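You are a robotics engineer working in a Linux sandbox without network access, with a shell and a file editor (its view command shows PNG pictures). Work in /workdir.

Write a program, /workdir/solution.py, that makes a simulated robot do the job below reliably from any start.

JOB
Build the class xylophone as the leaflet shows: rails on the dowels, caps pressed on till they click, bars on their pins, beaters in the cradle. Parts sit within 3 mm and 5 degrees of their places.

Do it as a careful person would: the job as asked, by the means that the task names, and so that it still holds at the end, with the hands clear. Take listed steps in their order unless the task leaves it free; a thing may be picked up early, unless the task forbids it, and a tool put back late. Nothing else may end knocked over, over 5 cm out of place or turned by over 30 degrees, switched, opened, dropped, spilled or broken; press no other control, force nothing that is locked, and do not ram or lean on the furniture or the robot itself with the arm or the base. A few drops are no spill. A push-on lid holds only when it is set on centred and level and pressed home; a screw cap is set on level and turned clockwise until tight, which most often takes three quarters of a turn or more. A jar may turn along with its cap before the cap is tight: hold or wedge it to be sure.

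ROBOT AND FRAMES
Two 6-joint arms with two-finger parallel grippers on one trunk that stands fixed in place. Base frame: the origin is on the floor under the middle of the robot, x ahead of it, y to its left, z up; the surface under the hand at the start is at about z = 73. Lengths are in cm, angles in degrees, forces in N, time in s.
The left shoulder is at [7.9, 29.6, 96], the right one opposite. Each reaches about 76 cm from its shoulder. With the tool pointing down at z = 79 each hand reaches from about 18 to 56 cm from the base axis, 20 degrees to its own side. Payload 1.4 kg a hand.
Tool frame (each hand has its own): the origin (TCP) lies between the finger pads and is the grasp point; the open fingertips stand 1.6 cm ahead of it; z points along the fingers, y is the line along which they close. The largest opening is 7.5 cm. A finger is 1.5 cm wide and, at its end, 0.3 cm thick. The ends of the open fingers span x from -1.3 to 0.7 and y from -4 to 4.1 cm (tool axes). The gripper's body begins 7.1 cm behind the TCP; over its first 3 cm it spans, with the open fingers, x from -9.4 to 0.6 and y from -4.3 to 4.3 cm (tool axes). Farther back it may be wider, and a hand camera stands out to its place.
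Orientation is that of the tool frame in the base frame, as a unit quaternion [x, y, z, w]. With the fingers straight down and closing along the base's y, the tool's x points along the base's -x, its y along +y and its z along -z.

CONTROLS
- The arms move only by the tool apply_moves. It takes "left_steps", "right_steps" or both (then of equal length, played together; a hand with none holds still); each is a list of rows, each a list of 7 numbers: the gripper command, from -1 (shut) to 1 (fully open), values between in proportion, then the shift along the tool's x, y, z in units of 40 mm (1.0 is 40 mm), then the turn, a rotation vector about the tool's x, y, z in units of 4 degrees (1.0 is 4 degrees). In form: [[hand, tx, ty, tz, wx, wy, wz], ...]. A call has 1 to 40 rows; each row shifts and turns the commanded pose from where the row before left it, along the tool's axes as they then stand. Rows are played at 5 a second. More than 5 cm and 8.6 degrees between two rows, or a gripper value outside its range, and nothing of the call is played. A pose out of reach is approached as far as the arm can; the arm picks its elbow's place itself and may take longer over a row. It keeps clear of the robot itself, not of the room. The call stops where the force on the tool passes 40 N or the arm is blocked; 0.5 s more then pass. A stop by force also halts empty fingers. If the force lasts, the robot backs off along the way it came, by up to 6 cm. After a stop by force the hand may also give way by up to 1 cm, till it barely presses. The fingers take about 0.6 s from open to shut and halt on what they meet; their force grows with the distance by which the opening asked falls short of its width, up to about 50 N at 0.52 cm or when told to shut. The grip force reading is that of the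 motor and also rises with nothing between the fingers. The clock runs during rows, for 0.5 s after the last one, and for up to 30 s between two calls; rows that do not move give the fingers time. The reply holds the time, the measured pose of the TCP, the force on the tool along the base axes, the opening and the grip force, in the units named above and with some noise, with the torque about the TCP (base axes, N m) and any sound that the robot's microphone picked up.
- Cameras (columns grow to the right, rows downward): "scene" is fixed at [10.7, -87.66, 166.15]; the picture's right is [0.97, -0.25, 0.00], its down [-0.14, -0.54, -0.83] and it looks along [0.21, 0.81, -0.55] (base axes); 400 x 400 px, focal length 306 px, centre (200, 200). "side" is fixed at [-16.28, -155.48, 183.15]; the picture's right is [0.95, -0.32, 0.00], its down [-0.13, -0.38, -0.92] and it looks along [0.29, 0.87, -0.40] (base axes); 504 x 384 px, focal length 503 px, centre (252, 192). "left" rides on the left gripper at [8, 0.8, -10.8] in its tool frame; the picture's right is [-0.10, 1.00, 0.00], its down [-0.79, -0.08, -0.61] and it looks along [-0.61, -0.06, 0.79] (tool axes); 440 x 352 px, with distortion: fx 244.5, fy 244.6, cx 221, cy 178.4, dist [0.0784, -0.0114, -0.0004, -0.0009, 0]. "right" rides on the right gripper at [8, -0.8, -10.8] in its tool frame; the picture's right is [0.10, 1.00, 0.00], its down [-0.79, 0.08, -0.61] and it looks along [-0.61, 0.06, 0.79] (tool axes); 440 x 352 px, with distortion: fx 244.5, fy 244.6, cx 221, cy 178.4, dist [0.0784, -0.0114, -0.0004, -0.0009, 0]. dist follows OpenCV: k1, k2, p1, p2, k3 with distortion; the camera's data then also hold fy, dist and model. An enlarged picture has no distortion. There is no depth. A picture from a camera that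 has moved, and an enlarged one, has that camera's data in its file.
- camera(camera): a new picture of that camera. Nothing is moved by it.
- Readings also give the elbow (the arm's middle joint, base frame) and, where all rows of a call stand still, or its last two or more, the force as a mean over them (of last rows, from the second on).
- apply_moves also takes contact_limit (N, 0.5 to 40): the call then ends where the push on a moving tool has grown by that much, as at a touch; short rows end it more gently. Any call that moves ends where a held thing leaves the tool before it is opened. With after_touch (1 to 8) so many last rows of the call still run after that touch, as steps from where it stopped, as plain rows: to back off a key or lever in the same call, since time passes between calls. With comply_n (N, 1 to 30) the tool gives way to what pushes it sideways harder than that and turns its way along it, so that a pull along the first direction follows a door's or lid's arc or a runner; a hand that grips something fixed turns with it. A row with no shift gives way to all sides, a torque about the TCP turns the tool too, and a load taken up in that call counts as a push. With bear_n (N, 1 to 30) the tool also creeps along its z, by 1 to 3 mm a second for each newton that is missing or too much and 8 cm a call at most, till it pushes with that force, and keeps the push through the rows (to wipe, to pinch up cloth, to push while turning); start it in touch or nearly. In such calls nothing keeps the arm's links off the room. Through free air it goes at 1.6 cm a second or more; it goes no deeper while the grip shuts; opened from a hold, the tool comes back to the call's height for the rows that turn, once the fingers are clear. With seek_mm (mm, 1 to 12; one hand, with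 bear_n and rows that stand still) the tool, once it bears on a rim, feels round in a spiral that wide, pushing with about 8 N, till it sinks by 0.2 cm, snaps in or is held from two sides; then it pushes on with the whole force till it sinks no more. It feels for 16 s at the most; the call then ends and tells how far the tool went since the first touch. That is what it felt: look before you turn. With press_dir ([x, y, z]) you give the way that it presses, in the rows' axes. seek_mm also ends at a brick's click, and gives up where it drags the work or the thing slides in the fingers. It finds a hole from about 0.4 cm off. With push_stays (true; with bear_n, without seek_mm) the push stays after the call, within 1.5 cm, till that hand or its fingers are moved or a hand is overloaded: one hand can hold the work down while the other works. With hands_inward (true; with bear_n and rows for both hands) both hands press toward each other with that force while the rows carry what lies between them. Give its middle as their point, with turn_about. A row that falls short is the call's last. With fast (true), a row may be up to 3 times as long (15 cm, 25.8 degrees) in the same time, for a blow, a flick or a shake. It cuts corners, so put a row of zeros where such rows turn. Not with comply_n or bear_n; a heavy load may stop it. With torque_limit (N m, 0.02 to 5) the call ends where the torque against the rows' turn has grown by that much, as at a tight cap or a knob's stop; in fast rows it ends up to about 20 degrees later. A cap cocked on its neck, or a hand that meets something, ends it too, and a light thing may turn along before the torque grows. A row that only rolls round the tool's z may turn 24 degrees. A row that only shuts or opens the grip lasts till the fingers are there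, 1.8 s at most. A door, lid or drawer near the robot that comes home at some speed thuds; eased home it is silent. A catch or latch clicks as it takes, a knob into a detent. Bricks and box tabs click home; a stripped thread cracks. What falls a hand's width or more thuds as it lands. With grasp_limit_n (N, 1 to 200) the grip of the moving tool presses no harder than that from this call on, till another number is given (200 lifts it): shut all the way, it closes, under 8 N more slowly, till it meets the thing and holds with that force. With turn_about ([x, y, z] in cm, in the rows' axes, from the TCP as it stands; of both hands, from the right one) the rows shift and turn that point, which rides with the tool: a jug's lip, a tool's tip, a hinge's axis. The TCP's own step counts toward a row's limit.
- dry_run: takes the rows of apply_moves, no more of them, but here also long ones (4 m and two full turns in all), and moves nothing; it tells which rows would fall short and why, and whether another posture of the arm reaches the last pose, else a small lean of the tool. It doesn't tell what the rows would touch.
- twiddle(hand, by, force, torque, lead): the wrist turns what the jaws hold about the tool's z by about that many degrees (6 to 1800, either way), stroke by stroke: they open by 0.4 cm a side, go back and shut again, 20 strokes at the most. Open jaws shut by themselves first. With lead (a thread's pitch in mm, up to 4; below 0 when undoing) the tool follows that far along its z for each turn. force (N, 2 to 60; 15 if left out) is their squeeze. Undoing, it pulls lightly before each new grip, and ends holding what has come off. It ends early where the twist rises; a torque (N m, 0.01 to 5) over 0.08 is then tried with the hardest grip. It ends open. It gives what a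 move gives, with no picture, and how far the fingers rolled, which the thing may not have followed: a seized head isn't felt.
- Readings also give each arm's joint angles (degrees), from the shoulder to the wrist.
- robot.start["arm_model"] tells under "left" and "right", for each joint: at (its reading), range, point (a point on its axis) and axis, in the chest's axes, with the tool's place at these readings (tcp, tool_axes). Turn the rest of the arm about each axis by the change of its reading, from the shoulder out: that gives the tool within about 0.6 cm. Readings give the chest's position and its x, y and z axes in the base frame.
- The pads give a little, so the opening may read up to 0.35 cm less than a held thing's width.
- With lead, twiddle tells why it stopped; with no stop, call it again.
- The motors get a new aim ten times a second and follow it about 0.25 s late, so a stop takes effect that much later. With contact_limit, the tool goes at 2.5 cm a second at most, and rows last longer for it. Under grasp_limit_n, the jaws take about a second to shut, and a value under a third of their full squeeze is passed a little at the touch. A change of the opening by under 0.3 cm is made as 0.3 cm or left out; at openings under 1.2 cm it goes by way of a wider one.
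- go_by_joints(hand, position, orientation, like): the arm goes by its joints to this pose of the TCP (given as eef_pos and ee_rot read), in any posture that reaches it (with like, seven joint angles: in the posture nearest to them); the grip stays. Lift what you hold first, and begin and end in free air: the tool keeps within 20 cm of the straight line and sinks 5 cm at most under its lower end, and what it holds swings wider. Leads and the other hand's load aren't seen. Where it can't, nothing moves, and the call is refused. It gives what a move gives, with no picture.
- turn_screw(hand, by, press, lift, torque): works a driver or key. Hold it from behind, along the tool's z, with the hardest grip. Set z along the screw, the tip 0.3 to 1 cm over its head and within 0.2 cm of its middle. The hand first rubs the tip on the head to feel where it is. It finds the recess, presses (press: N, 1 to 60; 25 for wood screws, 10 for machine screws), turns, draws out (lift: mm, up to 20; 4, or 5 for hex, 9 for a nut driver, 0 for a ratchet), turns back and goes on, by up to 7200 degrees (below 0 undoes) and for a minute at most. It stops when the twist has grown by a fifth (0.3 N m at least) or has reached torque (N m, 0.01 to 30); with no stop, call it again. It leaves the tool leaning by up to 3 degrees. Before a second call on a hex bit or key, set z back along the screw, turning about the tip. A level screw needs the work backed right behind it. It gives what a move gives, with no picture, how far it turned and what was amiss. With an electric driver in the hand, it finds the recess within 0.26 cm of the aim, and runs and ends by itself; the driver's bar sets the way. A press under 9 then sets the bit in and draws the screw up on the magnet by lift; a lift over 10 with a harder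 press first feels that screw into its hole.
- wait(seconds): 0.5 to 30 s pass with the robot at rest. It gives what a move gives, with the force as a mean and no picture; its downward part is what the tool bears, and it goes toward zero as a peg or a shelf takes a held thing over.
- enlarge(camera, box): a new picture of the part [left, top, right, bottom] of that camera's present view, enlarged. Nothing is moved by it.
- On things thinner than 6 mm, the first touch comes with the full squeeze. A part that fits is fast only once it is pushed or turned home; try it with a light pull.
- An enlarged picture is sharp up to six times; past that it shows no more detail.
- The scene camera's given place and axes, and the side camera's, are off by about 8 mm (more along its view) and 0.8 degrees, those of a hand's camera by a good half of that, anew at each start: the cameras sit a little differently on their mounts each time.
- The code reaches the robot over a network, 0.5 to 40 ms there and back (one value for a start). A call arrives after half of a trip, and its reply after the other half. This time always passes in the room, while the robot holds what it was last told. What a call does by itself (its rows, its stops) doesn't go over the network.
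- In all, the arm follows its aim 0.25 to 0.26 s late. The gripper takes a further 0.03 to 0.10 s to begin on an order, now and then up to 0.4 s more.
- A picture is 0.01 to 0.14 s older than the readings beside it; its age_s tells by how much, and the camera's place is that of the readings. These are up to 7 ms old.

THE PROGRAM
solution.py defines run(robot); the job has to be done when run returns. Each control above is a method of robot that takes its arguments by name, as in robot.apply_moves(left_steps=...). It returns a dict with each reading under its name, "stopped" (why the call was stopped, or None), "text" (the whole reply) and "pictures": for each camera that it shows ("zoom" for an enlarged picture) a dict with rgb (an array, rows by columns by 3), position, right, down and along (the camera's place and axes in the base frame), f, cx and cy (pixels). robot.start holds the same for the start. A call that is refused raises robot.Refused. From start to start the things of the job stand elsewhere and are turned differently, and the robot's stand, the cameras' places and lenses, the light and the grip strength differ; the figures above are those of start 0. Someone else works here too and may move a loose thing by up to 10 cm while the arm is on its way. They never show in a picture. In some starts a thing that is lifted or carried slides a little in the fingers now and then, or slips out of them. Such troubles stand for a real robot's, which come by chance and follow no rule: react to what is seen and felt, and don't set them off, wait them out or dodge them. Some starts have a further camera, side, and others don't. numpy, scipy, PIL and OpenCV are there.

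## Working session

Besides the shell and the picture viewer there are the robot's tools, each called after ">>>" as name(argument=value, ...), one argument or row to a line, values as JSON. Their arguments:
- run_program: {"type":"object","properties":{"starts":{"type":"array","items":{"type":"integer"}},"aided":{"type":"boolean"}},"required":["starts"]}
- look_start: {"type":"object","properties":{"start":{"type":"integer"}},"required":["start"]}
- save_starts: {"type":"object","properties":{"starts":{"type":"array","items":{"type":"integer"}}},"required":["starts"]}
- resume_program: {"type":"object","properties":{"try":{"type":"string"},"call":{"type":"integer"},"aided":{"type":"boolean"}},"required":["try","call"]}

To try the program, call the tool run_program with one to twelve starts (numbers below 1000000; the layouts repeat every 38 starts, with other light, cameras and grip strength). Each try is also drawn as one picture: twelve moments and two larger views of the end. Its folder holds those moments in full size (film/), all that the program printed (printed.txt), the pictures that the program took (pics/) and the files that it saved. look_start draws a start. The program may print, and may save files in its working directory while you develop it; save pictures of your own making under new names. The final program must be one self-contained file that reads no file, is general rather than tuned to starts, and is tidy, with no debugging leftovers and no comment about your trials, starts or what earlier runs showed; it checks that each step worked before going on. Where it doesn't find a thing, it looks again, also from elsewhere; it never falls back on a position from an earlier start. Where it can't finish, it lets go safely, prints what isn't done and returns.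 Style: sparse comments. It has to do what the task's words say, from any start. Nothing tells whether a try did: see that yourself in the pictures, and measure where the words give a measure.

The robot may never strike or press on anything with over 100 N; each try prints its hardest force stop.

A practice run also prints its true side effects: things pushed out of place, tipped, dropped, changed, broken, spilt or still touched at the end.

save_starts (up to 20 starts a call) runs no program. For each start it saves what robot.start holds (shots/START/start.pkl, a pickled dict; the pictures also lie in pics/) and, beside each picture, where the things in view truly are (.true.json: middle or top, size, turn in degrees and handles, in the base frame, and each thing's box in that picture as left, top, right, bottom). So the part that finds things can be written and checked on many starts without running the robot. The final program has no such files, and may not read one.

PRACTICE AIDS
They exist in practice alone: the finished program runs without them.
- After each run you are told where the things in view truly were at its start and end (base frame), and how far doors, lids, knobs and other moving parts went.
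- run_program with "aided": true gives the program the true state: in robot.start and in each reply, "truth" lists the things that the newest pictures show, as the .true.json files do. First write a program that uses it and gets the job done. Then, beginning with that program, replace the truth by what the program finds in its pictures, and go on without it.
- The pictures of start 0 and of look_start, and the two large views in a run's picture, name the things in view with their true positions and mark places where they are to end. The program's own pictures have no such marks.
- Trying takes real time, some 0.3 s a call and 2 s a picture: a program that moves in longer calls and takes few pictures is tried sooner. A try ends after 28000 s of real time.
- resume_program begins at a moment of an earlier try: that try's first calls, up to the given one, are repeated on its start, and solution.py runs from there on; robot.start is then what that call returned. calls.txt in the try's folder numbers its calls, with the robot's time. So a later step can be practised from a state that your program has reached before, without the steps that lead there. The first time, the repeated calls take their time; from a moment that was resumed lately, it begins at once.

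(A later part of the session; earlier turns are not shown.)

>>> run_program(
  starts=[48,116,142,131,72,70,52,59,75,46,62,67],
)

```text
start 48: the program crashed; ended at 356 s after 221 calls; force stops 0; side effects: none; picture: runs/025_start48/film.png
truly, at the start (base frame, cm): pinned felt rail middle [20.3, -1.0, 75.7], turned -90.0 degrees; pinned felt rail middle [24.3, -1.0, 75.7], turned -90.0 degrees; red note bar middle [41.7, -26.6, 74.7], turned -90.0 degrees; orange note bar middle [41.7, 29.5, 74.7], turned -90.0 degrees; yellow note bar middle [41.7, -36.4, 74.7], turned -90.0 degrees; green note bar middle [41.7, 19.7, 74.7], turned -90.0 degrees; teal note bar middle [41.7, -21.7, 74.7], turned -90.0 degrees; blue note bar middle [41.7, 34.4, 74.7], turned -90.0 degrees; purple note bar middle [41.7, -31.5, 74.7], turned -90.0 degrees; pink note bar middle [41.7, 24.6, 74.7], turned -90.0 degrees; xylophone beater middle [39.9, 39.2, 76.1], turned 91.0 degrees; xylophone beater middle [39.8, -41.2, 76.1], turned 91.0 degrees; black dowel cap middle [30.3, 33.5, 75.0], turned 170.0 degrees; black dowel cap middle [31.0, -36.8, 75.0], turned -164.0 degrees; xylophone sound box middle [38.9, -1.0, 77.3], turned -90.0 degrees; xylophone work board middle [34.6, -1.0, 74.8], turned -90.0 degrees
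truly, at the end (base frame, cm): pinned felt rail middle [20.3, -1.0, 75.7], turned -90.0 degrees; pinned felt rail middle [24.3, -1.0, 75.7], turned -90.0 degrees; red note bar middle [41.7, -26.6, 74.7], turned -90.0 degrees; orange note bar middle [41.7, 29.5, 74.7], turned -90.0 degrees; yellow note bar middle [41.7, -36.4, 74.7], turned -90.0 degrees; green note bar middle [41.7, 19.7, 74.7], turned -90.0 degrees; teal note bar middle [41.7, -21.7, 74.7], turned -90.0 degrees; blue note bar middle [41.7, 34.4, 74.7], turned -90.0 degrees; purple note bar middle [41.7, -31.5, 74.7], turned -90.0 degrees; pink note bar middle [41.7, 24.6, 74.7], turned -90.0 degrees; xylophone beater middle [39.9, 39.2, 76.1], turned 91.0 degrees; xylophone beater middle [39.8, -41.2, 76.1], turned 91.0 degrees; black dowel cap middle [27.0, 36.1, 75.0], turned 2.0 degrees; black dowel cap middle [30.3, 33.5, 75.0], turned 170.0 degrees; black dowel cap middle [31.0, -36.8, 75.0], turned -164.0 degrees; black power lead middle [56.1, -39.2, 73.3]
m] [86 no free way for arm] [86 no free way for arm] rai@220 | looks 30 real 394
Traceback (most recent call last):
  File "solution.py", line 1649, in run
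    try: _run(Spy(robot))
         ~~~~^^^^^^^^^^^^
  File "solution.py", line 1546, in run
    job.build()
    ~~~~~~~~~^^
  File "solution.py", line 1533, in build
    self.fit(kind, place)
    ~~~~~~~~^^^^^^^^^^^^^
  File "solution.py", line 1587, in <lambda>
    setattr(cls,name,lambda s,*a,**k:f(old,s,*a,**k))
                                     ~^^^^^^^^^^^^^^
  File "solution.py", line 1645, in _
    STATE['notes'].append(kind[:3]+'@%d'%STATE['calls']);old(s,kind,place)
                                                         ~~~^^^^^^^^^^^^^^
  File "solution.py", line 1521, in fit
    self.pick(part, move)
    ~~~~~~~~~^^^^^^^^^^^^
  File "solution.py", line 1587, in <lambda>
    setattr(cls,name,lambda s,*a,**k:f(old,s,*a,**k))
                                     ~^^^^^^^^^^^^^^
  File "solution.py", line 1623, in _
    T=part.T@m.grip;log('PICK',part.kind,m.arm.hand,'at',part.T[:3,3],'pitch %.0f yaw %.0f cost %.1f open %.1f'%(np.arcsin(-T[2,0])/DEG,np.arctan2(-T[0,1],T[1,1])/DEG,m.cost,m.spares.sum()),'to',m.target[:3,3]);return old(s,part,m)
                                                                                                                                                                                                                          ~~~^^^^^^^^^^
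  File "solution.py", line 1389, in pick
    self.travel(arm, hover if outlook is None else outlook, opening)
    ~~~~~~~~~~~^^^^^^^^^^^^^^^^^^^^^^^^^^^^^^^^^^^^^^^^^^^^^^^^^^^^^
  File "solution.py", line 1338, in travel
    arm.fingers(opening)
    ~~~~~~~~~~~^^^^^^^^^
  File "solution.py", line 1587, in <lambda>
    setattr(cls,name,lambda s,*a,**k:f(old,s,*a,**k))
                                     ~^^^^^^^^^^^^^^
  File "solution.py", line 1620, in _
    old(s,o);log('  fingers %.2f -> %.2f'%(o,s.gap))
    ~~~^^^^^
  File "solution.py", line 694, in fingers
    for self.opening in [opening + 0.7] * (0.03 < abs(opening - self.opening) < 0.35) + [opening]:
                        ~~~~~~~~~~~~~~~~^~~~~~~~~~~~~~~~~~~~~~~~~~~~~~~~~~~~~~~~~~~~~
TypeError: can't multiply sequence by non-int of type 'numpy.bool'

start 116: the program crashed; ended at 83 s after 66 calls; force stops 0; side effects: none; picture: runs/025_start116/film.png
truly, at the start (base frame, cm): pinned felt rail middle [35.3, -1.0, 75.7], turned -90.0 degrees; pinned felt rail middle [39.3, -1.0, 75.7], turned -90.0 degrees; red note bar middle [56.7, -26.6, 74.7], turned -90.0 degrees; orange note bar middle [51.3, 28.8, 74.7], turned 89.0 degrees; yellow note bar middle [56.7, -36.4, 74.7], turned -90.0 degrees; green note bar middle [56.7, 19.7, 74.7], turned -90.0 degrees; teal note bar middle [60.3, -22.4, 74.7], turned 91.0 degrees; blue note bar middle [56.7, 34.4, 74.7], turned -90.0 degrees; purple note bar middle [56.7, -31.5, 74.7], turned -90.0 degrees; pink note bar middle [50.9, 23.8, 74.7], turned -86.0 degrees; xylophone beater middle [54.9, 39.2, 76.1], turned 91.0 degrees; xylophone beater middle [54.8, -41.2, 76.1], turned 91.0 degrees; black dowel cap middle [37.2, 19.8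, 75.0], turned 145.0 degrees; black dowel cap middle [42.4, 24.8, 75.0], turned 105.0 degrees; black dowel cap middle [44.4, -35.1, 75.0], turned -9.0 degrees; black dowel cap middle [47.5, -32.0, 75.0], turned -96.0 degrees
truly, at the end (base frame, cm): pinned felt rail middle [35.3, -1.0, 75.7], turned -90.0 degrees; pinned felt rail middle [39.3, -1.0, 75.7], turned -90.0 degrees; red note bar middle [56.7, -26.6, 74.7], turned -90.0 degrees; orange note bar middle [51.3, 28.8, 74.7], turned 89.0 degrees; yellow note bar middle [56.7, -36.4, 74.7], turned -90.0 degrees; green note bar middle [56.7, 19.7, 74.7], turned -90.0 degrees; teal note bar middle [60.3, -22.4, 74.7], turned 91.0 degrees; blue note bar middle [56.7, 34.4, 74.7], turned -90.0 degrees; purple note bar middle [56.7, -31.5, 74.7], turned -90.0 degrees; pink note bar middle [50.9, 23.8, 74.7], turned -86.0 degrees; xylophone beater middle [54.9, 39.2, 76.1], turned 91.0 degrees; xylophone beater middle [54.8, -41.2, 76.1], turned 91.0 degrees; black dowel cap middle [37.2, 19.8, 75.0], turned 145.0 degrees; black dowel cap middle [42.4, 24.8, 75.0], turned 105.0 degrees; black dowel cap middle [44.4, -35.1, 75.0], turned -9.0 degrees; black dowel cap middle [47.5, -32.0, 75.0], turned -96.0 degrees
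rai@66 | looks 6 real 168
Traceback (most recent call last):
  File "solution.py", line 1649, in run
    try: _run(Spy(robot))
         ~~~~^^^^^^^^^^^^
  File "solution.py", line 1546, in run
    job.build()
    ~~~~~~~~~^^
  File "solution.py", line 1533, in build
    self.fit(kind, place)
    ~~~~~~~~^^^^^^^^^^^^^
  File "solution.py", line 1587, in <lambda>
    setattr(cls,name,lambda s,*a,**k:f(old,s,*a,**k))
                                     ~^^^^^^^^^^^^^^
  File "solution.py", line 1645, in _
    STATE['notes'].append(kind[:3]+'@%d'%STATE['calls']);old(s,kind,place)
                                                         ~~~^^^^^^^^^^^^^^
  File "solution.py", line 1521, in fit
    self.pick(part, move)
    ~~~~~~~~~^^^^^^^^^^^^
  File "solution.py", line 1587, in <lambda>
    setattr(cls,name,lambda s,*a,**k:f(old,s,*a,**k))
                                     ~^^^^^^^^^^^^^^
  File "solution.py", line 1623, in _
    T=part.T@m.grip;log('PICK',part.kind,m.arm.hand,'at',part.T[:3,3],'pitch %.0f yaw %.0f cost %.1f open %.1f'%(np.arcsin(-T[2,0])/DEG,np.arctan2(-T[0,1],T[1,1])/DEG,m.cost,m.spares.sum()),'to',m.target[:3,3]);return old(s,part,m)
                                                                                                                                                                                                                          ~~~^^^^^^^^^^
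  File "solution.py", line 1389, in pick
    self.travel(arm, hover if outlook is None else outlook, opening)
    ~~~~~~~~~~~^^^^^^^^^^^^^^^^^^^^^^^^^^^^^^^^^^^^^^^^^^^^^^^^^^^^^
  File "solution.py", line 1338, in travel
    arm.fingers(opening)
    ~~~~~~~~~~~^^^^^^^^^
  File "solution.py", line 1587, in <lambda>
    setattr(cls,name,lambda s,*a,**k:f(old,s,*a,**k))
                                     ~^^^^^^^^^^^^^^
  File "solution.py", line 1620, in _
    old(s,o);log('  fingers %.2f -> %.2f'%(o,s.gap))
    ~~~^^^^^
  File "solution.py", line 694, in fingers
    for self.opening in [opening + 0.7] * (0.03 < abs(opening - self.opening) < 0.35) + [opening]:
                        ~~~~~~~~~~~~~~~~^~~~~~~~~~~~~~~~~~~~~~~~~~~~~~~~~~~~~~~~~~~~~
TypeError: can't multiply sequence by non-int of type 'numpy.bool'

start 142: the program crashed; ended at 130 s after 93 calls; force stops 0; side effects: none; picture: runs/025_start142/film.png
truly, at the start (base frame, cm): pinned felt rail middle [24.7, -8.9, 75.7], turned 89.0 degrees; pinned felt rail middle [29.3, -16.0, 75.7], turned -90.0 degrees; red note bar middle [46.7, -41.6, 74.7], turned -90.0 degrees; orange note bar middle [29.5, 18.8, 74.7], turned -85.0 degrees; yellow note bar middle [46.7, -51.4, 74.7], turned -90.0 degrees; green note bar middle [46.7, 4.7, 74.7], turned -90.0 degrees; teal note bar middle [46.7, -36.7, 74.7], turned -90.0 degrees; blue note bar middle [48.9, 28.5, 73.5], turned -88.0 degrees; purple note bar middle [46.7, -46.5, 74.7], turned -90.0 degrees; pink note bar middle [46.7, 9.6, 74.7], turned -90.0 degrees; xylophone beater middle [44.9, 24.2, 76.1], turned 91.0 degrees; xylophone beater middle [44.8, -56.2, 76.1], turned 91.0 degrees; black dowel cap middle [29.4,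 5.2, 75.0], turned -16.0 degrees; black dowel cap middle [55.8, 10.8, 75.0], turned 34.0 degrees; black dowel cap middle [36.1, -47.9, 75.0], turned 11.0 degrees; black dowel cap middle [29.4, -39.6, 75.0], turned -34.0 degrees
truly, at the end (base frame, cm): pinned felt rail middle [24.7, -8.9, 75.7], turned 89.0 degrees; pinned felt rail middle [29.3, -16.0, 75.7], turned -90.0 degrees; red note bar middle [46.7, -41.6, 74.7], turned -90.0 degrees; orange note bar middle [29.5, 18.8, 74.7], turned -85.0 degrees; yellow note bar middle [46.7, -51.4, 74.7], turned -90.0 degrees; green note bar middle [46.7, 4.7, 74.7], turned -90.0 degrees; teal note bar middle [46.7, -36.7, 74.7], turned -90.0 degrees; blue note bar middle [48.9, 28.5, 73.5], turned -88.0 degrees; purple note bar middle [46.7, -46.5, 74.7], turned -90.0 degrees; pink note bar middle [46.7, 9.6, 74.7], turned -90.0 degrees; xylophone beater middle [44.9, 24.2, 76.1], turned 91.0 degrees; xylophone beater middle [44.8, -56.2, 76.1], turned 91.0 degrees; black dowel cap middle [29.4, 5.2, 75.0], turned -16.0 degrees; black dowel cap middle [55.8, 10.8, 75.0], turned 34.0 degrees; black dowel cap middle [36.1, -47.9, 75.0], turned 11.0 degrees; black dowel cap middle [29.4, -39.6, 75.0], turned -34.0 degrees
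rai@92 | looks 10 real 193
Traceback (most recent call last):
  File "solution.py", line 1649, in run
    try: _run(Spy(robot))
         ~~~~^^^^^^^^^^^^
  File "solution.py", line 1546, in run
    job.build()
    ~~~~~~~~~^^
  File "solution.py", line 1533, in build
    self.fit(kind, place)
    ~~~~~~~~^^^^^^^^^^^^^
  File "solution.py", line 1587, in <lambda>
    setattr(cls,name,lambda s,*a,**k:f(old,s,*a,**k))
                                     ~^^^^^^^^^^^^^^
  File "solution.py", line 1645, in _
    STATE['notes'].append(kind[:3]+'@%d'%STATE['calls']);old(s,kind,place)
                                                         ~~~^^^^^^^^^^^^^^
  File "solution.py", line 1521, in fit
    self.pick(part, move)
    ~~~~~~~~~^^^^^^^^^^^^
  File "solution.py", line 1587, in <lambda>
    setattr(cls,name,lambda s,*a,**k:f(old,s,*a,**k))
                                     ~^^^^^^^^^^^^^^
  File "solution.py", line 1623, in _
    T=part.T@m.grip;log('PICK',part.kind,m.arm.hand,'at',part.T[:3,3],'pitch %.0f yaw %.0f cost %.1f open %.1f'%(np.arcsin(-T[2,0])/DEG,np.arctan2(-T[0,1],T[1,1])/DEG,m.cost,m.spares.sum()),'to',m.target[:3,3]);return old(s,part,m)
                                                                                                                                                                                                                          ~~~^^^^^^^^^^
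  File "solution.py", line 1389, in pick
    self.travel(arm, hover if outlook is None else outlook, opening)
    ~~~~~~~~~~~^^^^^^^^^^^^^^^^^^^^^^^^^^^^^^^^^^^^^^^^^^^^^^^^^^^^^
  File "solution.py", line 1338, in travel
    arm.fingers(opening)
    ~~~~~~~~~~~^^^^^^^^^
  File "solution.py", line 1587, in <lambda>
    setattr(cls,name,lambda s,*a,**k:f(old,s,*a,**k))
                                     ~^^^^^^^^^^^^^^
  File "solution.py", line 1620, in _
    old(s,o);log('  fingers %.2f -> %.2f'%(o,s.gap))
    ~~~^^^^^
  File "solution.py", line 694, in fingers
    for self.opening in [opening + 0.7] * (0.03 < abs(opening - self.opening) < 0.35) + [opening]:
                        ~~~~~~~~~~~~~~~~^~~~~~~~~~~~~~~~~~~~~~~~~~~~~~~~~~~~~~~~~~~~~
TypeError: can't multiply sequence by non-int of type 'numpy.bool'

start 131: the program crashed; ended at 66 s after 55 calls; force stops 0; side effects: none; picture: runs/025_start131/film.png
truly, at the start (base frame, cm): pinned felt rail middle [30.3, -16.0, 75.7], turned -90.0 degrees; pinned felt rail middle [34.3, -16.0, 75.7], turned -90.0 degrees; red note bar middle [51.7, -41.6, 74.7], turned -90.0 degrees; orange note bar middle [35.7, 15.7, 74.7], turned 111.0 degrees; yellow note bar middle [51.7, -51.4, 74.7], turned -90.0 degrees; green note bar middle [51.7, 4.7, 74.7], turned -90.0 degrees; teal note bar middle [51.7, -36.7, 74.7], turned -90.0 degrees; blue note bar middle [57.4, 18.9, 74.7], turned -91.0 degrees; purple note bar middle [51.7, -46.5, 74.7], turned -90.0 degrees; pink note bar middle [51.7, 9.6, 74.7], turned -90.0 degrees; xylophone beater middle [49.9, 24.2, 76.1], turned 91.0 degrees; xylophone beater middle [49.8, -56.2, 76.1], turned 91.0 degrees; black dowel cap middle [31.0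, 4.0, 75.0], turned -66.0 degrees; black dowel cap middle [35.3, 5.7, 75.0], turned 60.0 degrees; black dowel cap middle [26.5, -32.9, 73.8], turned -82.0 degrees; black dowel cap middle [34.9, -41.8, 75.0], turned -91.0 degrees
truly, at the end (base frame, cm): pinned felt rail middle [30.3, -16.0, 75.7], turned -90.0 degrees; pinned felt rail middle [34.3, -16.0, 75.7], turned -90.0 degrees; red note bar middle [51.7, -41.6, 74.7], turned -90.0 degrees; orange note bar middle [35.7, 15.7, 74.7], turned 111.0 degrees; yellow note bar middle [51.7, -51.4, 74.7], turned -90.0 degrees; green note bar middle [51.7, 4.7, 74.7], turned -90.0 degrees; teal note bar middle [51.7, -36.7, 74.7], turned -90.0 degrees; blue note bar middle [57.4, 18.9, 74.7], turned -91.0 degrees; purple note bar middle [51.7, -46.5, 74.7], turned -90.0 degrees; pink note bar middle [51.7, 9.6, 74.7], turned -90.0 degrees; xylophone beater middle [49.9, 24.2, 76.1], turned 91.0 degrees; xylophone beater middle [49.8, -56.2, 76.1], turned 91.0 degrees; black dowel cap middle [31.0, 4.0, 75.0], turned -66.0 degrees; black dowel cap middle [35.3, 5.7, 75.0], turned 60.0 degrees; black dowel cap middle [26.5, -32.9, 73.8], turned -82.0 degrees; black dowel cap middle [34.9, -41.8, 75.0], turned -91.0 degrees
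rai@55 | looks 6 real 87
Traceback (most recent call last):
  File "solution.py", line 1649, in run
    try: _run(Spy(robot))
         ~~~~^^^^^^^^^^^^
  File "solution.py", line 1546, in run
    job.build()
    ~~~~~~~~~^^
  File "solution.py", line 1533, in build
    self.fit(kind, place)
    ~~~~~~~~^^^^^^^^^^^^^
  File "solution.py", line 1587, in <lambda>
    setattr(cls,name,lambda s,*a,**k:f(old,s,*a,**k))
                                     ~^^^^^^^^^^^^^^
  File "solution.py", line 1645, in _
    STATE['notes'].append(kind[:3]+'@%d'%STATE['calls']);old(s,kind,place)
                                                         ~~~^^^^^^^^^^^^^^
  File "solution.py", line 1521, in fit
    self.pick(part, move)
    ~~~~~~~~~^^^^^^^^^^^^
  File "solution.py", line 1587, in <lambda>
    setattr(cls,name,lambda s,*a,**k:f(old,s,*a,**k))
                                     ~^^^^^^^^^^^^^^
  File "solution.py", line 1623, in _
    T=part.T@m.grip;log('PICK',part.kind,m.arm.hand,'at',part.T[:3,3],'pitch %.0f yaw %.0f cost %.1f open %.1f'%(np.arcsin(-T[2,0])/DEG,np.arctan2(-T[0,1],T[1,1])/DEG,m.cost,m.spares.sum()),'to',m.target[:3,3]);return old(s,part,m)
                                                                                                                                                                                                                          ~~~^^^^^^^^^^
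  File "solution.py", line 1389, in pick
    self.travel(arm, hover if outlook is None else outlook, opening)
    ~~~~~~~~~~~^^^^^^^^^^^^^^^^^^^^^^^^^^^^^^^^^^^^^^^^^^^^^^^^^^^^^
  File "solution.py", line 1338, in travel
    arm.fingers(opening)
    ~~~~~~~~~~~^^^^^^^^^
  File "solution.py", line 1587, in <lambda>
    setattr(cls,name,lambda s,*a,**k:f(old,s,*a,**k))
                                     ~^^^^^^^^^^^^^^
  File "solution.py", line 1620, in _
    old(s,o);log('  fingers %.2f -> %.2f'%(o,s.gap))
    ~~~^^^^^
  File "solution.py", line 694, in fingers
    for self.opening in [opening + 0.7] * (0.03 < abs(opening - self.opening) < 0.35) + [opening]:
                        ~~~~~~~~~~~~~~~~^~~~~~~~~~~~~~~~~~~~~~~~~~~~~~~~~~~~~~~~~~~~~
TypeError: can't multiply sequence by non-int of type 'numpy.bool'

start 72: the program crashed; ended at 111 s after 83 calls; force stops 0; side effects: none; picture: runs/025_start72/film.png
truly, at the start (base frame, cm): pinned felt rail middle [34.8, -14.1, 75.7], turned 88.0 degrees; pinned felt rail middle [39.3, -16.0, 75.7], turned -90.0 degrees; red note bar middle [56.7, -41.6, 74.7], turned -90.0 degrees; orange note bar middle [56.7, 14.5, 74.7], turned -90.0 degrees; yellow note bar middle [56.7, -51.4, 74.7], turned -90.0 degrees; green note bar middle [43.0, 10.2, 74.7], turned -10.0 degrees; teal note bar middle [56.7, -36.7, 74.7], turned -90.0 degrees; blue note bar middle [56.7, 19.4, 74.7], turned -90.0 degrees; purple note bar middle [61.7, -46.2, 74.7], turned -86.0 degrees; pink note bar middle [56.7, 9.6, 74.7], turned -90.0 degrees; xylophone beater middle [54.9, 24.2, 76.1], turned 91.0 degrees; xylophone beater middle [54.8, -56.2, 76.1], turned 91.0 degrees; black dowel cap middle [38.0,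 13.9, 75.0], turned 112.0 degrees; black dowel cap middle [37.8, -45.0, 75.0], turned 23.0 degrees
truly, at the end (base frame, cm): pinned felt rail middle [34.8, -14.1, 75.7], turned 88.0 degrees; pinned felt rail middle [39.3, -16.0, 75.7], turned -90.0 degrees; red note bar middle [56.7, -41.6, 74.7], turned -90.0 degrees; orange note bar middle [56.7, 14.5, 74.7], turned -90.0 degrees; yellow note bar middle [56.7, -51.4, 74.7], turned -90.0 degrees; green note bar middle [43.0, 10.2, 74.7], turned -10.0 degrees; teal note bar middle [56.7, -36.7, 74.7], turned -90.0 degrees; blue note bar middle [56.7, 19.4, 74.7], turned -90.0 degrees; purple note bar middle [61.7, -46.2, 74.7], turned -86.0 degrees; pink note bar middle [56.7, 9.6, 74.7], turned -90.0 degrees; xylophone beater middle [54.9, 24.2, 76.1], turned 91.0 degrees; xylophone beater middle [54.8, -56.2, 76.1], turned 91.0 degrees; black dowel cap middle [38.0, 13.9, 75.0], turned 112.0 degrees; black dowel cap middle [41.6, -35.1, 75.0], turned 148.0 degrees; black dowel cap middle [37.8, -45.0, 75.0], turned 23.0 degrees; xylophone work board middle [49.6, -16.0, 74.8], turned -90.0 degrees
rai@83 | looks 6 real 221
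Traceback (most recent call last):
  File "solution.py", line 1649, in run
    try: _run(Spy(robot))
         ~~~~^^^^^^^^^^^^
  File "solution.py", line 1546, in run
    job.build()
    ~~~~~~~~~^^
  File "solution.py", line 1533, in build
    self.fit(kind, place)
    ~~~~~~~~^^^^^^^^^^^^^
  File "solution.py", line 1587, in <lambda>
    setattr(cls,name,lambda s,*a,**k:f(old,s,*a,**k))
                                     ~^^^^^^^^^^^^^^
  File "solution.py", line 1645, in _
    STATE['notes'].append(kind[:3]+'@%d'%STATE['calls']);old(s,kind,place)
                                                         ~~~^^^^^^^^^^^^^^
  File "solution.py", line 1521, in fit
    self.pick(part, move)
    ~~~~~~~~~^^^^^^^^^^^^
  File "solution.py", line 1587, in <lambda>
    setattr(cls,name,lambda s,*a,**k:f(old,s,*a,**k))
                                     ~^^^^^^^^^^^^^^
  File "solution.py", line 1623, in _
    T=part.T@m.grip;log('PICK',part.kind,m.arm.hand,'at',part.T[:3,3],'pitch %.0f yaw %.0f cost %.1f open %.1f'%(np.arcsin(-T[2,0])/DEG,np.arctan2(-T[0,1],T[1,1])/DEG,m.cost,m.spares.sum()),'to',m.target[:3,3]);return old(s,part,m)
                                                                                                                                                                                                                          ~~~^^^^^^^^^^
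  File "solution.py", line 1389, in pick
    self.travel(arm, hover if outlook is None else outlook, opening)
    ~~~~~~~~~~~^^^^^^^^^^^^^^^^^^^^^^^^^^^^^^^^^^^^^^^^^^^^^^^^^^^^^
  File "solution.py", line 1338, in travel
    arm.fingers(opening)
    ~~~~~~~~~~~^^^^^^^^^
  File "solution.py", line 1587, in <lambda>
    setattr(cls,name,lambda s,*a,**k:f(old,s,*a,**k))
                                     ~^^^^^^^^^^^^^^
  File "solution.py", line 1620, in _
    old(s,o);log('  fingers %.2f -> %.2f'%(o,s.gap))
    ~~~^^^^^
  File "solution.py", line 694, in fingers
    for self.opening in [opening + 0.7] * (0.03 < abs(opening - self.opening) < 0.35) + [opening]:
                        ~~~~~~~~~~~~~~~~^~~~~~~~~~~~~~~~~~~~~~~~~~~~~~~~~~~~~~~~~~~~~
TypeError: can't multiply sequence by non-int of type 'numpy.bool'

start 70: the program crashed; ended at 64 s after 57 calls; force stops 0; side effects: none; picture: runs/025_start70/film.png
truly, at the start (base frame, cm): pinned felt rail middle [35.3, -11.0, 75.7], turned -90.0 degrees; pinned felt rail middle [39.3, -11.0, 75.7], turned -90.0 degrees; red note bar middle [62.0, -39.6, 74.7], turned -81.0 degrees; orange note bar middle [56.7, 19.5, 74.7], turned -90.0 degrees; yellow note bar middle [56.7, -46.4, 74.7], turned -90.0 degrees; green note bar middle [56.7, 9.7, 74.7], turned -90.0 degrees; teal note bar middle [50.7, -31.8, 74.7], turned 82.0 degrees; blue note bar middle [56.7, 24.4, 74.7], turned -90.0 degrees; purple note bar middle [37.9, -44.7, 74.7], turned -62.0 degrees; pink note bar middle [56.7, 14.6, 74.7], turned -90.0 degrees; xylophone beater middle [54.9, 29.2, 76.1], turned 91.0 degrees; xylophone beater middle [54.8, -51.2, 76.1], turned 91.0 degrees; black dowel cap middle [41.7, 19.8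, 75.0], turned 71.0 degrees; black dowel cap middle [34.6, 8.4, 75.0], turned -46.0 degrees; black dowel cap middle [48.9, -41.6, 75.0], turned -12.0 degrees; black dowel cap middle [37.8, -33.2, 75.0], turned -38.0 degrees
truly, at the end (base frame, cm): pinned felt rail middle [35.3, -11.0, 75.7], turned -90.0 degrees; pinned felt rail middle [39.3, -11.0, 75.7], turned -90.0 degrees; red note bar middle [62.0, -39.6, 74.7], turned -81.0 degrees; orange note bar middle [56.7, 19.5, 74.7], turned -90.0 degrees; yellow note bar middle [56.7, -46.4, 74.7], turned -90.0 degrees; green note bar middle [56.7, 9.7, 74.7], turned -90.0 degrees; teal note bar middle [50.7, -31.8, 74.7], turned 82.0 degrees; blue note bar middle [56.7, 24.4, 74.7], turned -90.0 degrees; purple note bar middle [37.9, -44.7, 74.7], turned -62.0 degrees; pink note bar middle [56.7, 14.6, 74.7], turned -90.0 degrees; xylophone beater middle [54.9, 29.2, 76.1], turned 91.0 degrees; xylophone beater middle [54.8, -51.2, 76.1], turned 91.0 degrees; black dowel cap middle [41.7, 19.8, 75.0], turned 71.0 degrees; black dowel cap middle [34.6, 8.4, 75.0], turned -46.0 degrees; black dowel cap middle [48.9, -41.6, 75.0], turned -12.0 degrees; black dowel cap middle [37.8, -33.2, 75.0], turned -38.0 degrees
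rai@57 | looks 6 real 83
Traceback (most recent call last):
  File "solution.py", line 1649, in run
    try: _run(Spy(robot))
         ~~~~^^^^^^^^^^^^
  File "solution.py", line 1546, in run
    job.build()
    ~~~~~~~~~^^
  File "solution.py", line 1533, in build
    self.fit(kind, place)
    ~~~~~~~~^^^^^^^^^^^^^
  File "solution.py", line 1587, in <lambda>
    setattr(cls,name,lambda s,*a,**k:f(old,s,*a,**k))
                                     ~^^^^^^^^^^^^^^
  File "solution.py", line 1645, in _
    STATE['notes'].append(kind[:3]+'@%d'%STATE['calls']);old(s,kind,place)
                                                         ~~~^^^^^^^^^^^^^^
  File "solution.py", line 1521, in fit
    self.pick(part, move)
    ~~~~~~~~~^^^^^^^^^^^^
  File "solution.py", line 1587, in <lambda>
    setattr(cls,name,lambda s,*a,**k:f(old,s,*a,**k))
                                     ~^^^^^^^^^^^^^^
  File "solution.py", line 1623, in _
    T=part.T@m.grip;log('PICK',part.kind,m.arm.hand,'at',part.T[:3,3],'pitch %.0f yaw %.0f cost %.1f open %.1f'%(np.arcsin(-T[2,0])/DEG,np.arctan2(-T[0,1],T[1,1])/DEG,m.cost,m.spares.sum()),'to',m.target[:3,3]);return old(s,part,m)
                                                                                                                                                                                                                          ~~~^^^^^^^^^^
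  File "solution.py", line 1389, in pick
    self.travel(arm, hover if outlook is None else outlook, opening)
    ~~~~~~~~~~~^^^^^^^^^^^^^^^^^^^^^^^^^^^^^^^^^^^^^^^^^^^^^^^^^^^^^
  File "solution.py", line 1338, in travel
    arm.fingers(opening)
    ~~~~~~~~~~~^^^^^^^^^
  File "solution.py", line 1587, in <lambda>
    setattr(cls,name,lambda s,*a,**k:f(old,s,*a,**k))
                                     ~^^^^^^^^^^^^^^
  File "solution.py", line 1620, in _
    old(s,o);log('  fingers %.2f -> %.2f'%(o,s.gap))
    ~~~^^^^^
  File "solution.py", line 694, in fingers
    for self.opening in [opening + 0.7] * (0.03 < abs(opening - self.opening) < 0.35) + [opening]:
                        ~~~~~~~~~~~~~~~~^~~~~~~~~~~~~~~~~~~~~~~~~~~~~~~~~~~~~~~~~~~~~
TypeError: can't multiply sequence by non-int of type 'numpy.bool'

start 52: the program crashed; ended at 94 s after 77 calls; force stops 0; side effects: none; picture: runs/025_start52/film.png
truly, at the start (base frame, cm): pinned felt rail middle [35.3, -6.0, 75.7], turned -90.0 degrees; pinned felt rail middle [39.3, -6.0, 75.7], turned -90.0 degrees; red note bar middle [56.1, -32.3, 74.7], turned 85.0 degrees; orange note bar middle [56.7, 24.5, 74.7], turned -90.0 degrees; yellow note bar middle [56.7, -41.4, 74.7], turned -90.0 degrees; green note bar middle [56.7, 14.7, 74.7], turned -90.0 degrees; teal note bar middle [56.7, -26.7, 74.7], turned -90.0 degrees; blue note bar middle [56.7, 29.4, 74.7], turned -90.0 degrees; purple note bar middle [37.2, -36.9, 74.7], turned 19.0 degrees; pink note bar middle [56.7, 19.6, 74.7], turned -90.0 degrees; xylophone beater middle [54.9, 34.2, 76.1], turned 91.0 degrees; xylophone beater middle [54.8, -46.2, 76.1], turned 91.0 degrees; black dowel cap middle [46.0, 15.3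, 75.0], turned 109.0 degrees; black dowel cap middle [39.2, 23.6, 75.0], turned 115.0 degrees; black dowel cap middle [44.4, -37.9, 75.0], turned -35.0 degrees; black dowel cap middle [64.3, -50.2, 73.8], turned 153.0 degrees
truly, at the end (base frame, cm): pinned felt rail middle [35.3, -6.0, 75.7], turned -90.0 degrees; pinned felt rail middle [39.3, -6.0, 75.7], turned -90.0 degrees; red note bar middle [56.1, -32.3, 74.7], turned 85.0 degrees; orange note bar middle [56.7, 24.5, 74.7], turned -90.0 degrees; yellow note bar middle [56.7, -41.4, 74.7], turned -90.0 degrees; green note bar middle [56.7, 14.7, 74.7], turned -90.0 degrees; teal note bar middle [56.7, -26.7, 74.7], turned -90.0 degrees; blue note bar middle [56.7, 29.4, 74.7], turned -90.0 degrees; purple note bar middle [37.2, -36.9, 74.7], turned 19.0 degrees; pink note bar middle [56.7, 19.6, 74.7], turned -90.0 degrees; xylophone beater middle [54.9, 34.2, 76.1], turned 91.0 degrees; xylophone beater middle [54.8, -46.2, 76.1], turned 91.0 degrees; black dowel cap middle [46.0, 15.3, 75.0], turned 109.0 degrees; black dowel cap middle [39.2, 23.6, 75.0], turned 115.0 degrees; black dowel cap middle [64.3, -50.2, 73.8], turned 153.0 degrees; black power plug middle [69.0, -33.0, 73.6], turned 0.0 degrees
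rai@77 | looks 7 real 181
Traceback (most recent call last):
  File "solution.py", line 1649, in run
    try: _run(Spy(robot))
         ~~~~^^^^^^^^^^^^
  File "solution.py", line 1546, in run
    job.build()
    ~~~~~~~~~^^
  File "solution.py", line 1533, in build
    self.fit(kind, place)
    ~~~~~~~~^^^^^^^^^^^^^
  File "solution.py", line 1587, in <lambda>
    setattr(cls,name,lambda s,*a,**k:f(old,s,*a,**k))
                                     ~^^^^^^^^^^^^^^
  File "solution.py", line 1645, in _
    STATE['notes'].append(kind[:3]+'@%d'%STATE['calls']);old(s,kind,place)
                                                         ~~~^^^^^^^^^^^^^^
  File "solution.py", line 1521, in fit
    self.pick(part, move)
    ~~~~~~~~~^^^^^^^^^^^^
  File "solution.py", line 1587, in <lambda>
    setattr(cls,name,lambda s,*a,**k:f(old,s,*a,**k))
                                     ~^^^^^^^^^^^^^^
  File "solution.py", line 1623, in _
    T=part.T@m.grip;log('PICK',part.kind,m.arm.hand,'at',part.T[:3,3],'pitch %.0f yaw %.0f cost %.1f open %.1f'%(np.arcsin(-T[2,0])/DEG,np.arctan2(-T[0,1],T[1,1])/DEG,m.cost,m.spares.sum()),'to',m.target[:3,3]);return old(s,part,m)
                                                                                                                                                                                                                          ~~~^^^^^^^^^^
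  File "solution.py", line 1389, in pick
    self.travel(arm, hover if outlook is None else outlook, opening)
    ~~~~~~~~~~~^^^^^^^^^^^^^^^^^^^^^^^^^^^^^^^^^^^^^^^^^^^^^^^^^^^^^
  File "solution.py", line 1338, in travel
    arm.fingers(opening)
    ~~~~~~~~~~~^^^^^^^^^
  File "solution.py", line 1587, in <lambda>
    setattr(cls,name,lambda s,*a,**k:f(old,s,*a,**k))
                                     ~^^^^^^^^^^^^^^
  File "solution.py", line 1620, in _
    old(s,o);log('  fingers %.2f -> %.2f'%(o,s.gap))
    ~~~^^^^^
  File "solution.py", line 694, in fingers
    for self.opening in [opening + 0.7] * (0.03 < abs(opening - self.opening) < 0.35) + [opening]:
                        ~~~~~~~~~~~~~~~~^~~~~~~~~~~~~~~~~~~~~~~~~~~~~~~~~~~~~~~~~~~~~
TypeError: can't multiply sequence by non-int of type 'numpy.bool'

start 59: the program crashed; ended at 80 s after 65 calls; force stops 0; side effects: none; picture: runs/025_start59/film.png
truly, at the start (base frame, cm): pinned felt rail middle [25.3, -16.0, 75.7], turned -90.0 degrees; pinned felt rail middle [29.3, -16.0, 75.7], turned -90.0 degrees; red note bar middle [46.7, -41.6, 74.7], turned -90.0 degrees; orange note bar middle [46.7, 14.5, 74.7], turned -90.0 degrees; yellow note bar middle [50.2, -45.7, 74.7], turned 89.0 degrees; green note bar middle [46.7, 4.7, 74.7], turned -90.0 degrees; teal note bar middle [46.7, -36.7, 74.7], turned -90.0 degrees; blue note bar middle [43.8, 19.2, 74.7], turned -98.0 degrees; purple note bar middle [26.9, -46.6, 74.7], turned 41.0 degrees; pink note bar middle [31.2, 20.5, 74.7], turned 5.0 degrees; xylophone beater middle [44.9, 24.2, 76.1], turned 90.0 degrees; xylophone beater middle [44.8, -56.2, 76.1], turned 90.0 degrees; black dowel cap middle [26.3, 14.4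, 75.0], turned -156.0 degrees; black dowel cap middle [22.1, -6.8, 73.8], turned 126.0 degrees; black dowel cap middle [39.9, -45.6, 75.0], turned 125.0 degrees; black dowel cap middle [52.6, -59.9, 73.8], turned -85.0 degrees
truly, at the end (base frame, cm): pinned felt rail middle [25.3, -16.0, 75.7], turned -90.0 degrees; pinned felt rail middle [29.3, -16.0, 75.7], turned -90.0 degrees; red note bar middle [46.7, -41.6, 74.7], turned -90.0 degrees; orange note bar middle [46.7, 14.5, 74.7], turned -90.0 degrees; yellow note bar middle [50.2, -45.7, 74.7], turned 89.0 degrees; green note bar middle [46.7, 4.7, 74.7], turned -90.0 degrees; teal note bar middle [46.7, -36.7, 74.7], turned -90.0 degrees; blue note bar middle [43.8, 19.2, 74.7], turned -98.0 degrees; purple note bar middle [26.9, -46.6, 74.7], turned 41.0 degrees; pink note bar middle [31.2, 20.5, 74.7], turned 5.0 degrees; xylophone beater middle [44.9, 24.2, 76.1], turned 90.0 degrees; xylophone beater middle [44.8, -56.2, 76.1], turned 90.0 degrees; black dowel cap middle [26.3, 14.4, 75.0], turned -156.0 degrees; black dowel cap middle [22.1, -6.8, 73.8], turned 126.0 degrees; black dowel cap middle [39.9, -45.6, 75.0], turned 125.0 degrees; black dowel cap middle [52.6, -59.9, 73.8], turned -85.0 degrees
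rai@65 | looks 6 real 140
Traceback (most recent call last):
  File "solution.py", line 1649, in run
    try: _run(Spy(robot))
         ~~~~^^^^^^^^^^^^
  File "solution.py", line 1546, in run
    job.build()
    ~~~~~~~~~^^
  File "solution.py", line 1533, in build
    self.fit(kind, place)
    ~~~~~~~~^^^^^^^^^^^^^
  File "solution.py", line 1587, in <lambda>
    setattr(cls,name,lambda s,*a,**k:f(old,s,*a,**k))
                                     ~^^^^^^^^^^^^^^
  File "solution.py", line 1645, in _
    STATE['notes'].append(kind[:3]+'@%d'%STATE['calls']);old(s,kind,place)
                                                         ~~~^^^^^^^^^^^^^^
  File "solution.py", line 1521, in fit
    self.pick(part, move)
    ~~~~~~~~~^^^^^^^^^^^^
  File "solution.py", line 1587, in <lambda>
    setattr(cls,name,lambda s,*a,**k:f(old,s,*a,**k))
                                     ~^^^^^^^^^^^^^^
  File "solution.py", line 1623, in _
    T=part.T@m.grip;log('PICK',part.kind,m.arm.hand,'at',part.T[:3,3],'pitch %.0f yaw %.0f cost %.1f open %.1f'%(np.arcsin(-T[2,0])/DEG,np.arctan2(-T[0,1],T[1,1])/DEG,m.cost,m.spares.sum()),'to',m.target[:3,3]);return old(s,part,m)
                                                                                                                                                                                                                          ~~~^^^^^^^^^^
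  File "solution.py", line 1389, in pick
    self.travel(arm, hover if outlook is None else outlook, opening)
    ~~~~~~~~~~~^^^^^^^^^^^^^^^^^^^^^^^^^^^^^^^^^^^^^^^^^^^^^^^^^^^^^
  File "solution.py", line 1338, in travel
    arm.fingers(opening)
    ~~~~~~~~~~~^^^^^^^^^
  File "solution.py", line 1587, in <lambda>
    setattr(cls,name,lambda s,*a,**k:f(old,s,*a,**k))
                                     ~^^^^^^^^^^^^^^
  File "solution.py", line 1620, in _
    old(s,o);log('  fingers %.2f -> %.2f'%(o,s.gap))
    ~~~^^^^^
  File "solution.py", line 694, in fingers
    for self.opening in [opening + 0.7] * (0.03 < abs(opening - self.opening) < 0.35) + [opening]:
                        ~~~~~~~~~~~~~~~~^~~~~~~~~~~~~~~~~~~~~~~~~~~~~~~~~~~~~~~~~~~~~
TypeError: can't multiply sequence by non-int of type 'numpy.bool'

start 75: the program crashed; ended at 123 s after 91 calls; force stops 0; side effects: none; picture: runs/025_start75/film.png
truly, at the start (base frame, cm): pinned felt rail middle [35.3, 4.0, 75.7], turned -90.0 degrees; pinned felt rail middle [39.3, 4.0, 75.7], turned -90.0 degrees; red note bar middle [56.7, -21.6, 74.7], turned -90.0 degrees; orange note bar middle [56.7, 34.5, 74.7], turned -90.0 degrees; yellow note bar middle [56.7, -31.4, 74.7], turned -90.0 degrees; green note bar middle [56.7, 24.7, 74.7], turned -90.0 degrees; teal note bar middle [36.0, -25.9, 74.7], turned 134.0 degrees; blue note bar middle [56.7, 39.4, 74.7], turned -90.0 degrees; purple note bar middle [56.7, -26.5, 74.7], turned -90.0 degrees; pink note bar middle [56.7, 29.6, 74.7], turned -90.0 degrees; xylophone beater middle [54.9, 44.2, 76.1], turned 91.0 degrees; xylophone beater middle [54.8, -36.2, 76.1], turned 91.0 degrees; black dowel cap middle [48.3, 48.4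, 73.8], turned -164.0 degrees; black dowel cap middle [45.7, 33.3, 75.0], turned -163.0 degrees; black dowel cap middle [44.9, -20.2, 75.0], turned -159.0 degrees; black dowel cap middle [52.1, -16.4, 75.0], turned 177.0 degrees
truly, at the end (base frame, cm): pinned felt rail middle [35.3, 4.0, 75.7], turned -90.0 degrees; pinned felt rail middle [39.3, 4.0, 75.7], turned -90.0 degrees; red note bar middle [56.7, -21.6, 74.7], turned -90.0 degrees; orange note bar middle [56.7, 34.5, 74.7], turned -90.0 degrees; yellow note bar middle [56.7, -31.4, 74.7], turned -90.0 degrees; green note bar middle [56.7, 24.7, 74.7], turned -90.0 degrees; teal note bar middle [36.0, -25.9, 74.7], turned 134.0 degrees; blue note bar middle [56.7, 39.4, 74.7], turned -90.0 degrees; purple note bar middle [56.7, -26.5, 74.7], turned -90.0 degrees; pink note bar middle [56.7, 29.6, 74.7], turned -90.0 degrees; xylophone beater middle [54.9, 44.2, 76.1], turned 91.0 degrees; xylophone beater middle [54.8, -36.2, 76.1], turned 91.0 degrees; black dowel cap middle [48.3, 48.4, 73.8], turned -164.0 degrees; black dowel cap middle [45.7, 33.3, 75.0], turned -163.0 degrees; black dowel cap middle [44.9, -20.2, 75.0], turned -159.0 degrees; black dowel cap middle [52.1, -16.4, 75.0], turned 177.0 degrees
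rai@91 | looks 10 real 197
Traceback (most recent call last):
  File "solution.py", line 1649, in run
    try: _run(Spy(robot))
         ~~~~^^^^^^^^^^^^
  File "solution.py", line 1546, in run
    job.build()
    ~~~~~~~~~^^
  File "solution.py", line 1533, in build
    self.fit(kind, place)
    ~~~~~~~~^^^^^^^^^^^^^
  File "solution.py", line 1587, in <lambda>
    setattr(cls,name,lambda s,*a,**k:f(old,s,*a,**k))
                                     ~^^^^^^^^^^^^^^
  File "solution.py", line 1645, in _
    STATE['notes'].append(kind[:3]+'@%d'%STATE['calls']);old(s,kind,place)
                                                         ~~~^^^^^^^^^^^^^^
  File "solution.py", line 1521, in fit
    self.pick(part, move)
    ~~~~~~~~~^^^^^^^^^^^^
  File "solution.py", line 1587, in <lambda>
    setattr(cls,name,lambda s,*a,**k:f(old,s,*a,**k))
                                     ~^^^^^^^^^^^^^^
  File "solution.py", line 1623, in _
    T=part.T@m.grip;log('PICK',part.kind,m.arm.hand,'at',part.T[:3,3],'pitch %.0f yaw %.0f cost %.1f open %.1f'%(np.arcsin(-T[2,0])/DEG,np.arctan2(-T[0,1],T[1,1])/DEG,m.cost,m.spares.sum()),'to',m.target[:3,3]);return old(s,part,m)
                                                                                                                                                                                                                          ~~~^^^^^^^^^^
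  File "solution.py", line 1389, in pick
    self.travel(arm, hover if outlook is None else outlook, opening)
    ~~~~~~~~~~~^^^^^^^^^^^^^^^^^^^^^^^^^^^^^^^^^^^^^^^^^^^^^^^^^^^^^
  File "solution.py", line 1338, in travel
    arm.fingers(opening)
    ~~~~~~~~~~~^^^^^^^^^
  File "solution.py", line 1587, in <lambda>
    setattr(cls,name,lambda s,*a,**k:f(old,s,*a,**k))
                                     ~^^^^^^^^^^^^^^
  File "solution.py", line 1620, in _
    old(s,o);log('  fingers %.2f -> %.2f'%(o,s.gap))
    ~~~^^^^^
  File "solution.py", line 694, in fingers
    for self.opening in [opening + 0.7] * (0.03 < abs(opening - self.opening) < 0.35) + [opening]:
                        ~~~~~~~~~~~~~~~~^~~~~~~~~~~~~~~~~~~~~~~~~~~~~~~~~~~~~~~~~~~~~
TypeError: can't multiply sequence by non-int of type 'numpy.bool'

start 46: the program crashed; ended at 158 s after 109 calls; force stops 0; side effects: none; picture: runs/025_start46/film.png
truly, at the start (base frame, cm): pinned felt rail middle [25.3, -1.0, 75.7], turned -90.0 degrees; pinned felt rail middle [29.3, -1.0, 75.7], turned -90.0 degrees; red note bar middle [46.7, -26.6, 74.7], turned -90.0 degrees; orange note bar middle [46.7, 29.5, 74.7], turned -90.0 degrees; yellow note bar middle [46.7, -36.4, 74.7], turned -90.0 degrees; green note bar middle [46.7, 19.7, 74.7], turned -90.0 degrees; teal note bar middle [46.7, -21.7, 74.7], turned -90.0 degrees; blue note bar middle [46.7, 34.4, 74.7], turned -90.0 degrees; purple note bar middle [46.7, -31.5, 74.7], turned -90.0 degrees; pink note bar middle [29.0, 23.1, 74.7], turned -30.0 degrees; xylophone beater middle [44.9, 39.2, 76.1], turned 91.0 degrees; xylophone beater middle [44.8, -41.2, 76.1], turned 91.0 degrees; black dowel cap middle [30.3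, 35.2, 75.0], turned 80.0 degrees; black dowel cap middle [21.5, 6.4, 73.8], turned 99.0 degrees; black dowel cap middle [28.8, -27.0, 75.0], turned 66.0 degrees; xylophone work board middle [39.6, -1.0, 74.8], turned -90.0 degrees
truly, at the end (base frame, cm): pinned felt rail middle [25.3, -1.0, 75.7], turned -90.0 degrees; pinned felt rail middle [29.3, -1.0, 75.7], turned -90.0 degrees; red note bar middle [46.7, -26.6, 74.7], turned -90.0 degrees; orange note bar middle [46.7, 29.5, 74.7], turned -90.0 degrees; yellow note bar middle [46.7, -36.4, 74.7], turned -90.0 degrees; green note bar middle [46.7, 19.7, 74.7], turned -90.0 degrees; teal note bar middle [46.7, -21.7, 74.7], turned -90.0 degrees; blue note bar middle [46.7, 34.4, 74.7], turned -90.0 degrees; purple note bar middle [46.7, -31.5, 74.7], turned -90.0 degrees; pink note bar middle [29.0, 23.1, 74.7], turned -30.0 degrees; xylophone beater middle [44.9, 39.2, 76.1], turned 91.0 degrees; xylophone beater middle [44.8, -41.2, 76.1], turned 91.0 degrees; black dowel cap middle [30.3, 35.2, 75.0], turned 80.0 degrees; black dowel cap middle [21.5, 6.4, 73.8], turned 99.0 degrees; black power lead middle [61.1, -39.2, 73.3]; purple patch lead middle [61.1, 38.0, 73.3]
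rai@108 | looks 15 real 199
Traceback (most recent call last):
  File "solution.py", line 1649, in run
    try: _run(Spy(robot))
         ~~~~^^^^^^^^^^^^
  File "solution.py", line 1546, in run
    job.build()
    ~~~~~~~~~^^
  File "solution.py", line 1533, in build
    self.fit(kind, place)
    ~~~~~~~~^^^^^^^^^^^^^
  File "solution.py", line 1587, in <lambda>
    setattr(cls,name,lambda s,*a,**k:f(old,s,*a,**k))
                                     ~^^^^^^^^^^^^^^
  File "solution.py", line 1645, in _
    STATE['notes'].append(kind[:3]+'@%d'%STATE['calls']);old(s,kind,place)
                                                         ~~~^^^^^^^^^^^^^^
  File "solution.py", line 1521, in fit
    self.pick(part, move)
    ~~~~~~~~~^^^^^^^^^^^^
  File "solution.py", line 1587, in <lambda>
    setattr(cls,name,lambda s,*a,**k:f(old,s,*a,**k))
                                     ~^^^^^^^^^^^^^^
  File "solution.py", line 1623, in _
    T=part.T@m.grip;log('PICK',part.kind,m.arm.hand,'at',part.T[:3,3],'pitch %.0f yaw %.0f cost %.1f open %.1f'%(np.arcsin(-T[2,0])/DEG,np.arctan2(-T[0,1],T[1,1])/DEG,m.cost,m.spares.sum()),'to',m.target[:3,3]);return old(s,part,m)
                                                                                                                                                                                                                          ~~~^^^^^^^^^^
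  File "solution.py", line 1389, in pick
    self.travel(arm, hover if outlook is None else outlook, opening)
    ~~~~~~~~~~~^^^^^^^^^^^^^^^^^^^^^^^^^^^^^^^^^^^^^^^^^^^^^^^^^^^^^
  File "solution.py", line 1338, in travel
    arm.fingers(opening)
    ~~~~~~~~~~~^^^^^^^^^
  File "solution.py", line 1587, in <lambda>
    setattr(cls,name,lambda s,*a,**k:f(old,s,*a,**k))
                                     ~^^^^^^^^^^^^^^
  File "solution.py", line 1620, in _
    old(s,o);log('  fingers %.2f -> %.2f'%(o,s.gap))
    ~~~^^^^^
  File "solution.py", line 694, in fingers
    for self.opening in [opening + 0.7] * (0.03 < abs(opening - self.opening) < 0.35) + [opening]:
                        ~~~~~~~~~~~~~~~~^~~~~~~~~~~~~~~~~~~~~~~~~~~~~~~~~~~~~~~~~~~~~
TypeError: can't multiply sequence by non-int of type 'numpy.bool'

start 62: the program crashed; ended at 106 s after 78 calls; force stops 0; side effects: none; picture: runs/025_start62/film.png
truly, at the start (base frame, cm): pinned felt rail middle [30.3, 4.0, 75.7], turned -90.0 degrees; pinned felt rail middle [26.3, -7.4, 74.5], turned 88.0 degrees; red note bar middle [51.7, -21.6, 74.7], turned -90.0 degrees; orange note bar middle [35.8, 41.0, 74.7], turned -8.0 degrees; yellow note bar middle [51.7, -31.4, 74.7], turned -90.0 degrees; green note bar middle [51.7, 24.7, 74.7], turned -90.0 degrees; teal note bar middle [51.7, -16.7, 74.7], turned -90.0 degrees; blue note bar middle [51.7, 39.4, 74.7], turned -90.0 degrees; purple note bar middle [51.7, -26.5, 74.7], turned -90.0 degrees; pink note bar middle [58.5, 29.3, 74.7], turned -88.0 degrees; xylophone beater middle [49.9, 44.2, 76.1], turned 91.0 degrees; xylophone beater middle [49.8, -36.2, 76.1], turned 91.0 degrees; black dowel cap middle [42.7, 35.5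, 75.0], turned -161.0 degrees; black dowel cap middle [47.0, 31.1, 75.0], turned 7.0 degrees; black dowel cap middle [35.2, -28.5, 75.0], turned -91.0 degrees; black dowel cap middle [33.9, -17.9, 75.0], turned 109.0 degrees
truly, at the end (base frame, cm): pinned felt rail middle [30.3, 4.0, 75.7], turned -90.0 degrees; pinned felt rail middle [26.3, -7.4, 74.5], turned 88.0 degrees; red note bar middle [51.7, -21.6, 74.7], turned -90.0 degrees; orange note bar middle [35.8, 41.0, 74.7], turned -8.0 degrees; yellow note bar middle [51.7, -31.4, 74.7], turned -90.0 degrees; green note bar middle [51.7, 24.7, 74.7], turned -90.0 degrees; teal note bar middle [51.7, -16.7, 74.7], turned -90.0 degrees; blue note bar middle [51.7, 39.4, 74.7], turned -90.0 degrees; purple note bar middle [51.7, -26.5, 74.7], turned -90.0 degrees; pink note bar middle [58.5, 29.3, 74.7], turned -88.0 degrees; xylophone beater middle [49.9, 44.2, 76.1], turned 91.0 degrees; xylophone beater middle [49.8, -36.2, 76.1], turned 91.0 degrees; black dowel cap middle [42.7, 35.5, 75.0], turned -161.0 degrees; black dowel cap middle [47.0, 31.1, 75.0], turned 7.0 degrees; purple jack plug middle [64.0, 32.2, 73.6], turned -180.0 degrees; purple patch lead middle [66.1, 43.0, 73.3]
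rai@78 | looks 6 real 213
Traceback (most recent call last):
  File "solution.py", line 1649, in run
    try: _run(Spy(robot))
         ~~~~^^^^^^^^^^^^
  File "solution.py", line 1546, in run
    job.build()
    ~~~~~~~~~^^
  File "solution.py", line 1533, in build
    self.fit(kind, place)
    ~~~~~~~~^^^^^^^^^^^^^
  File "solution.py", line 1587, in <lambda>
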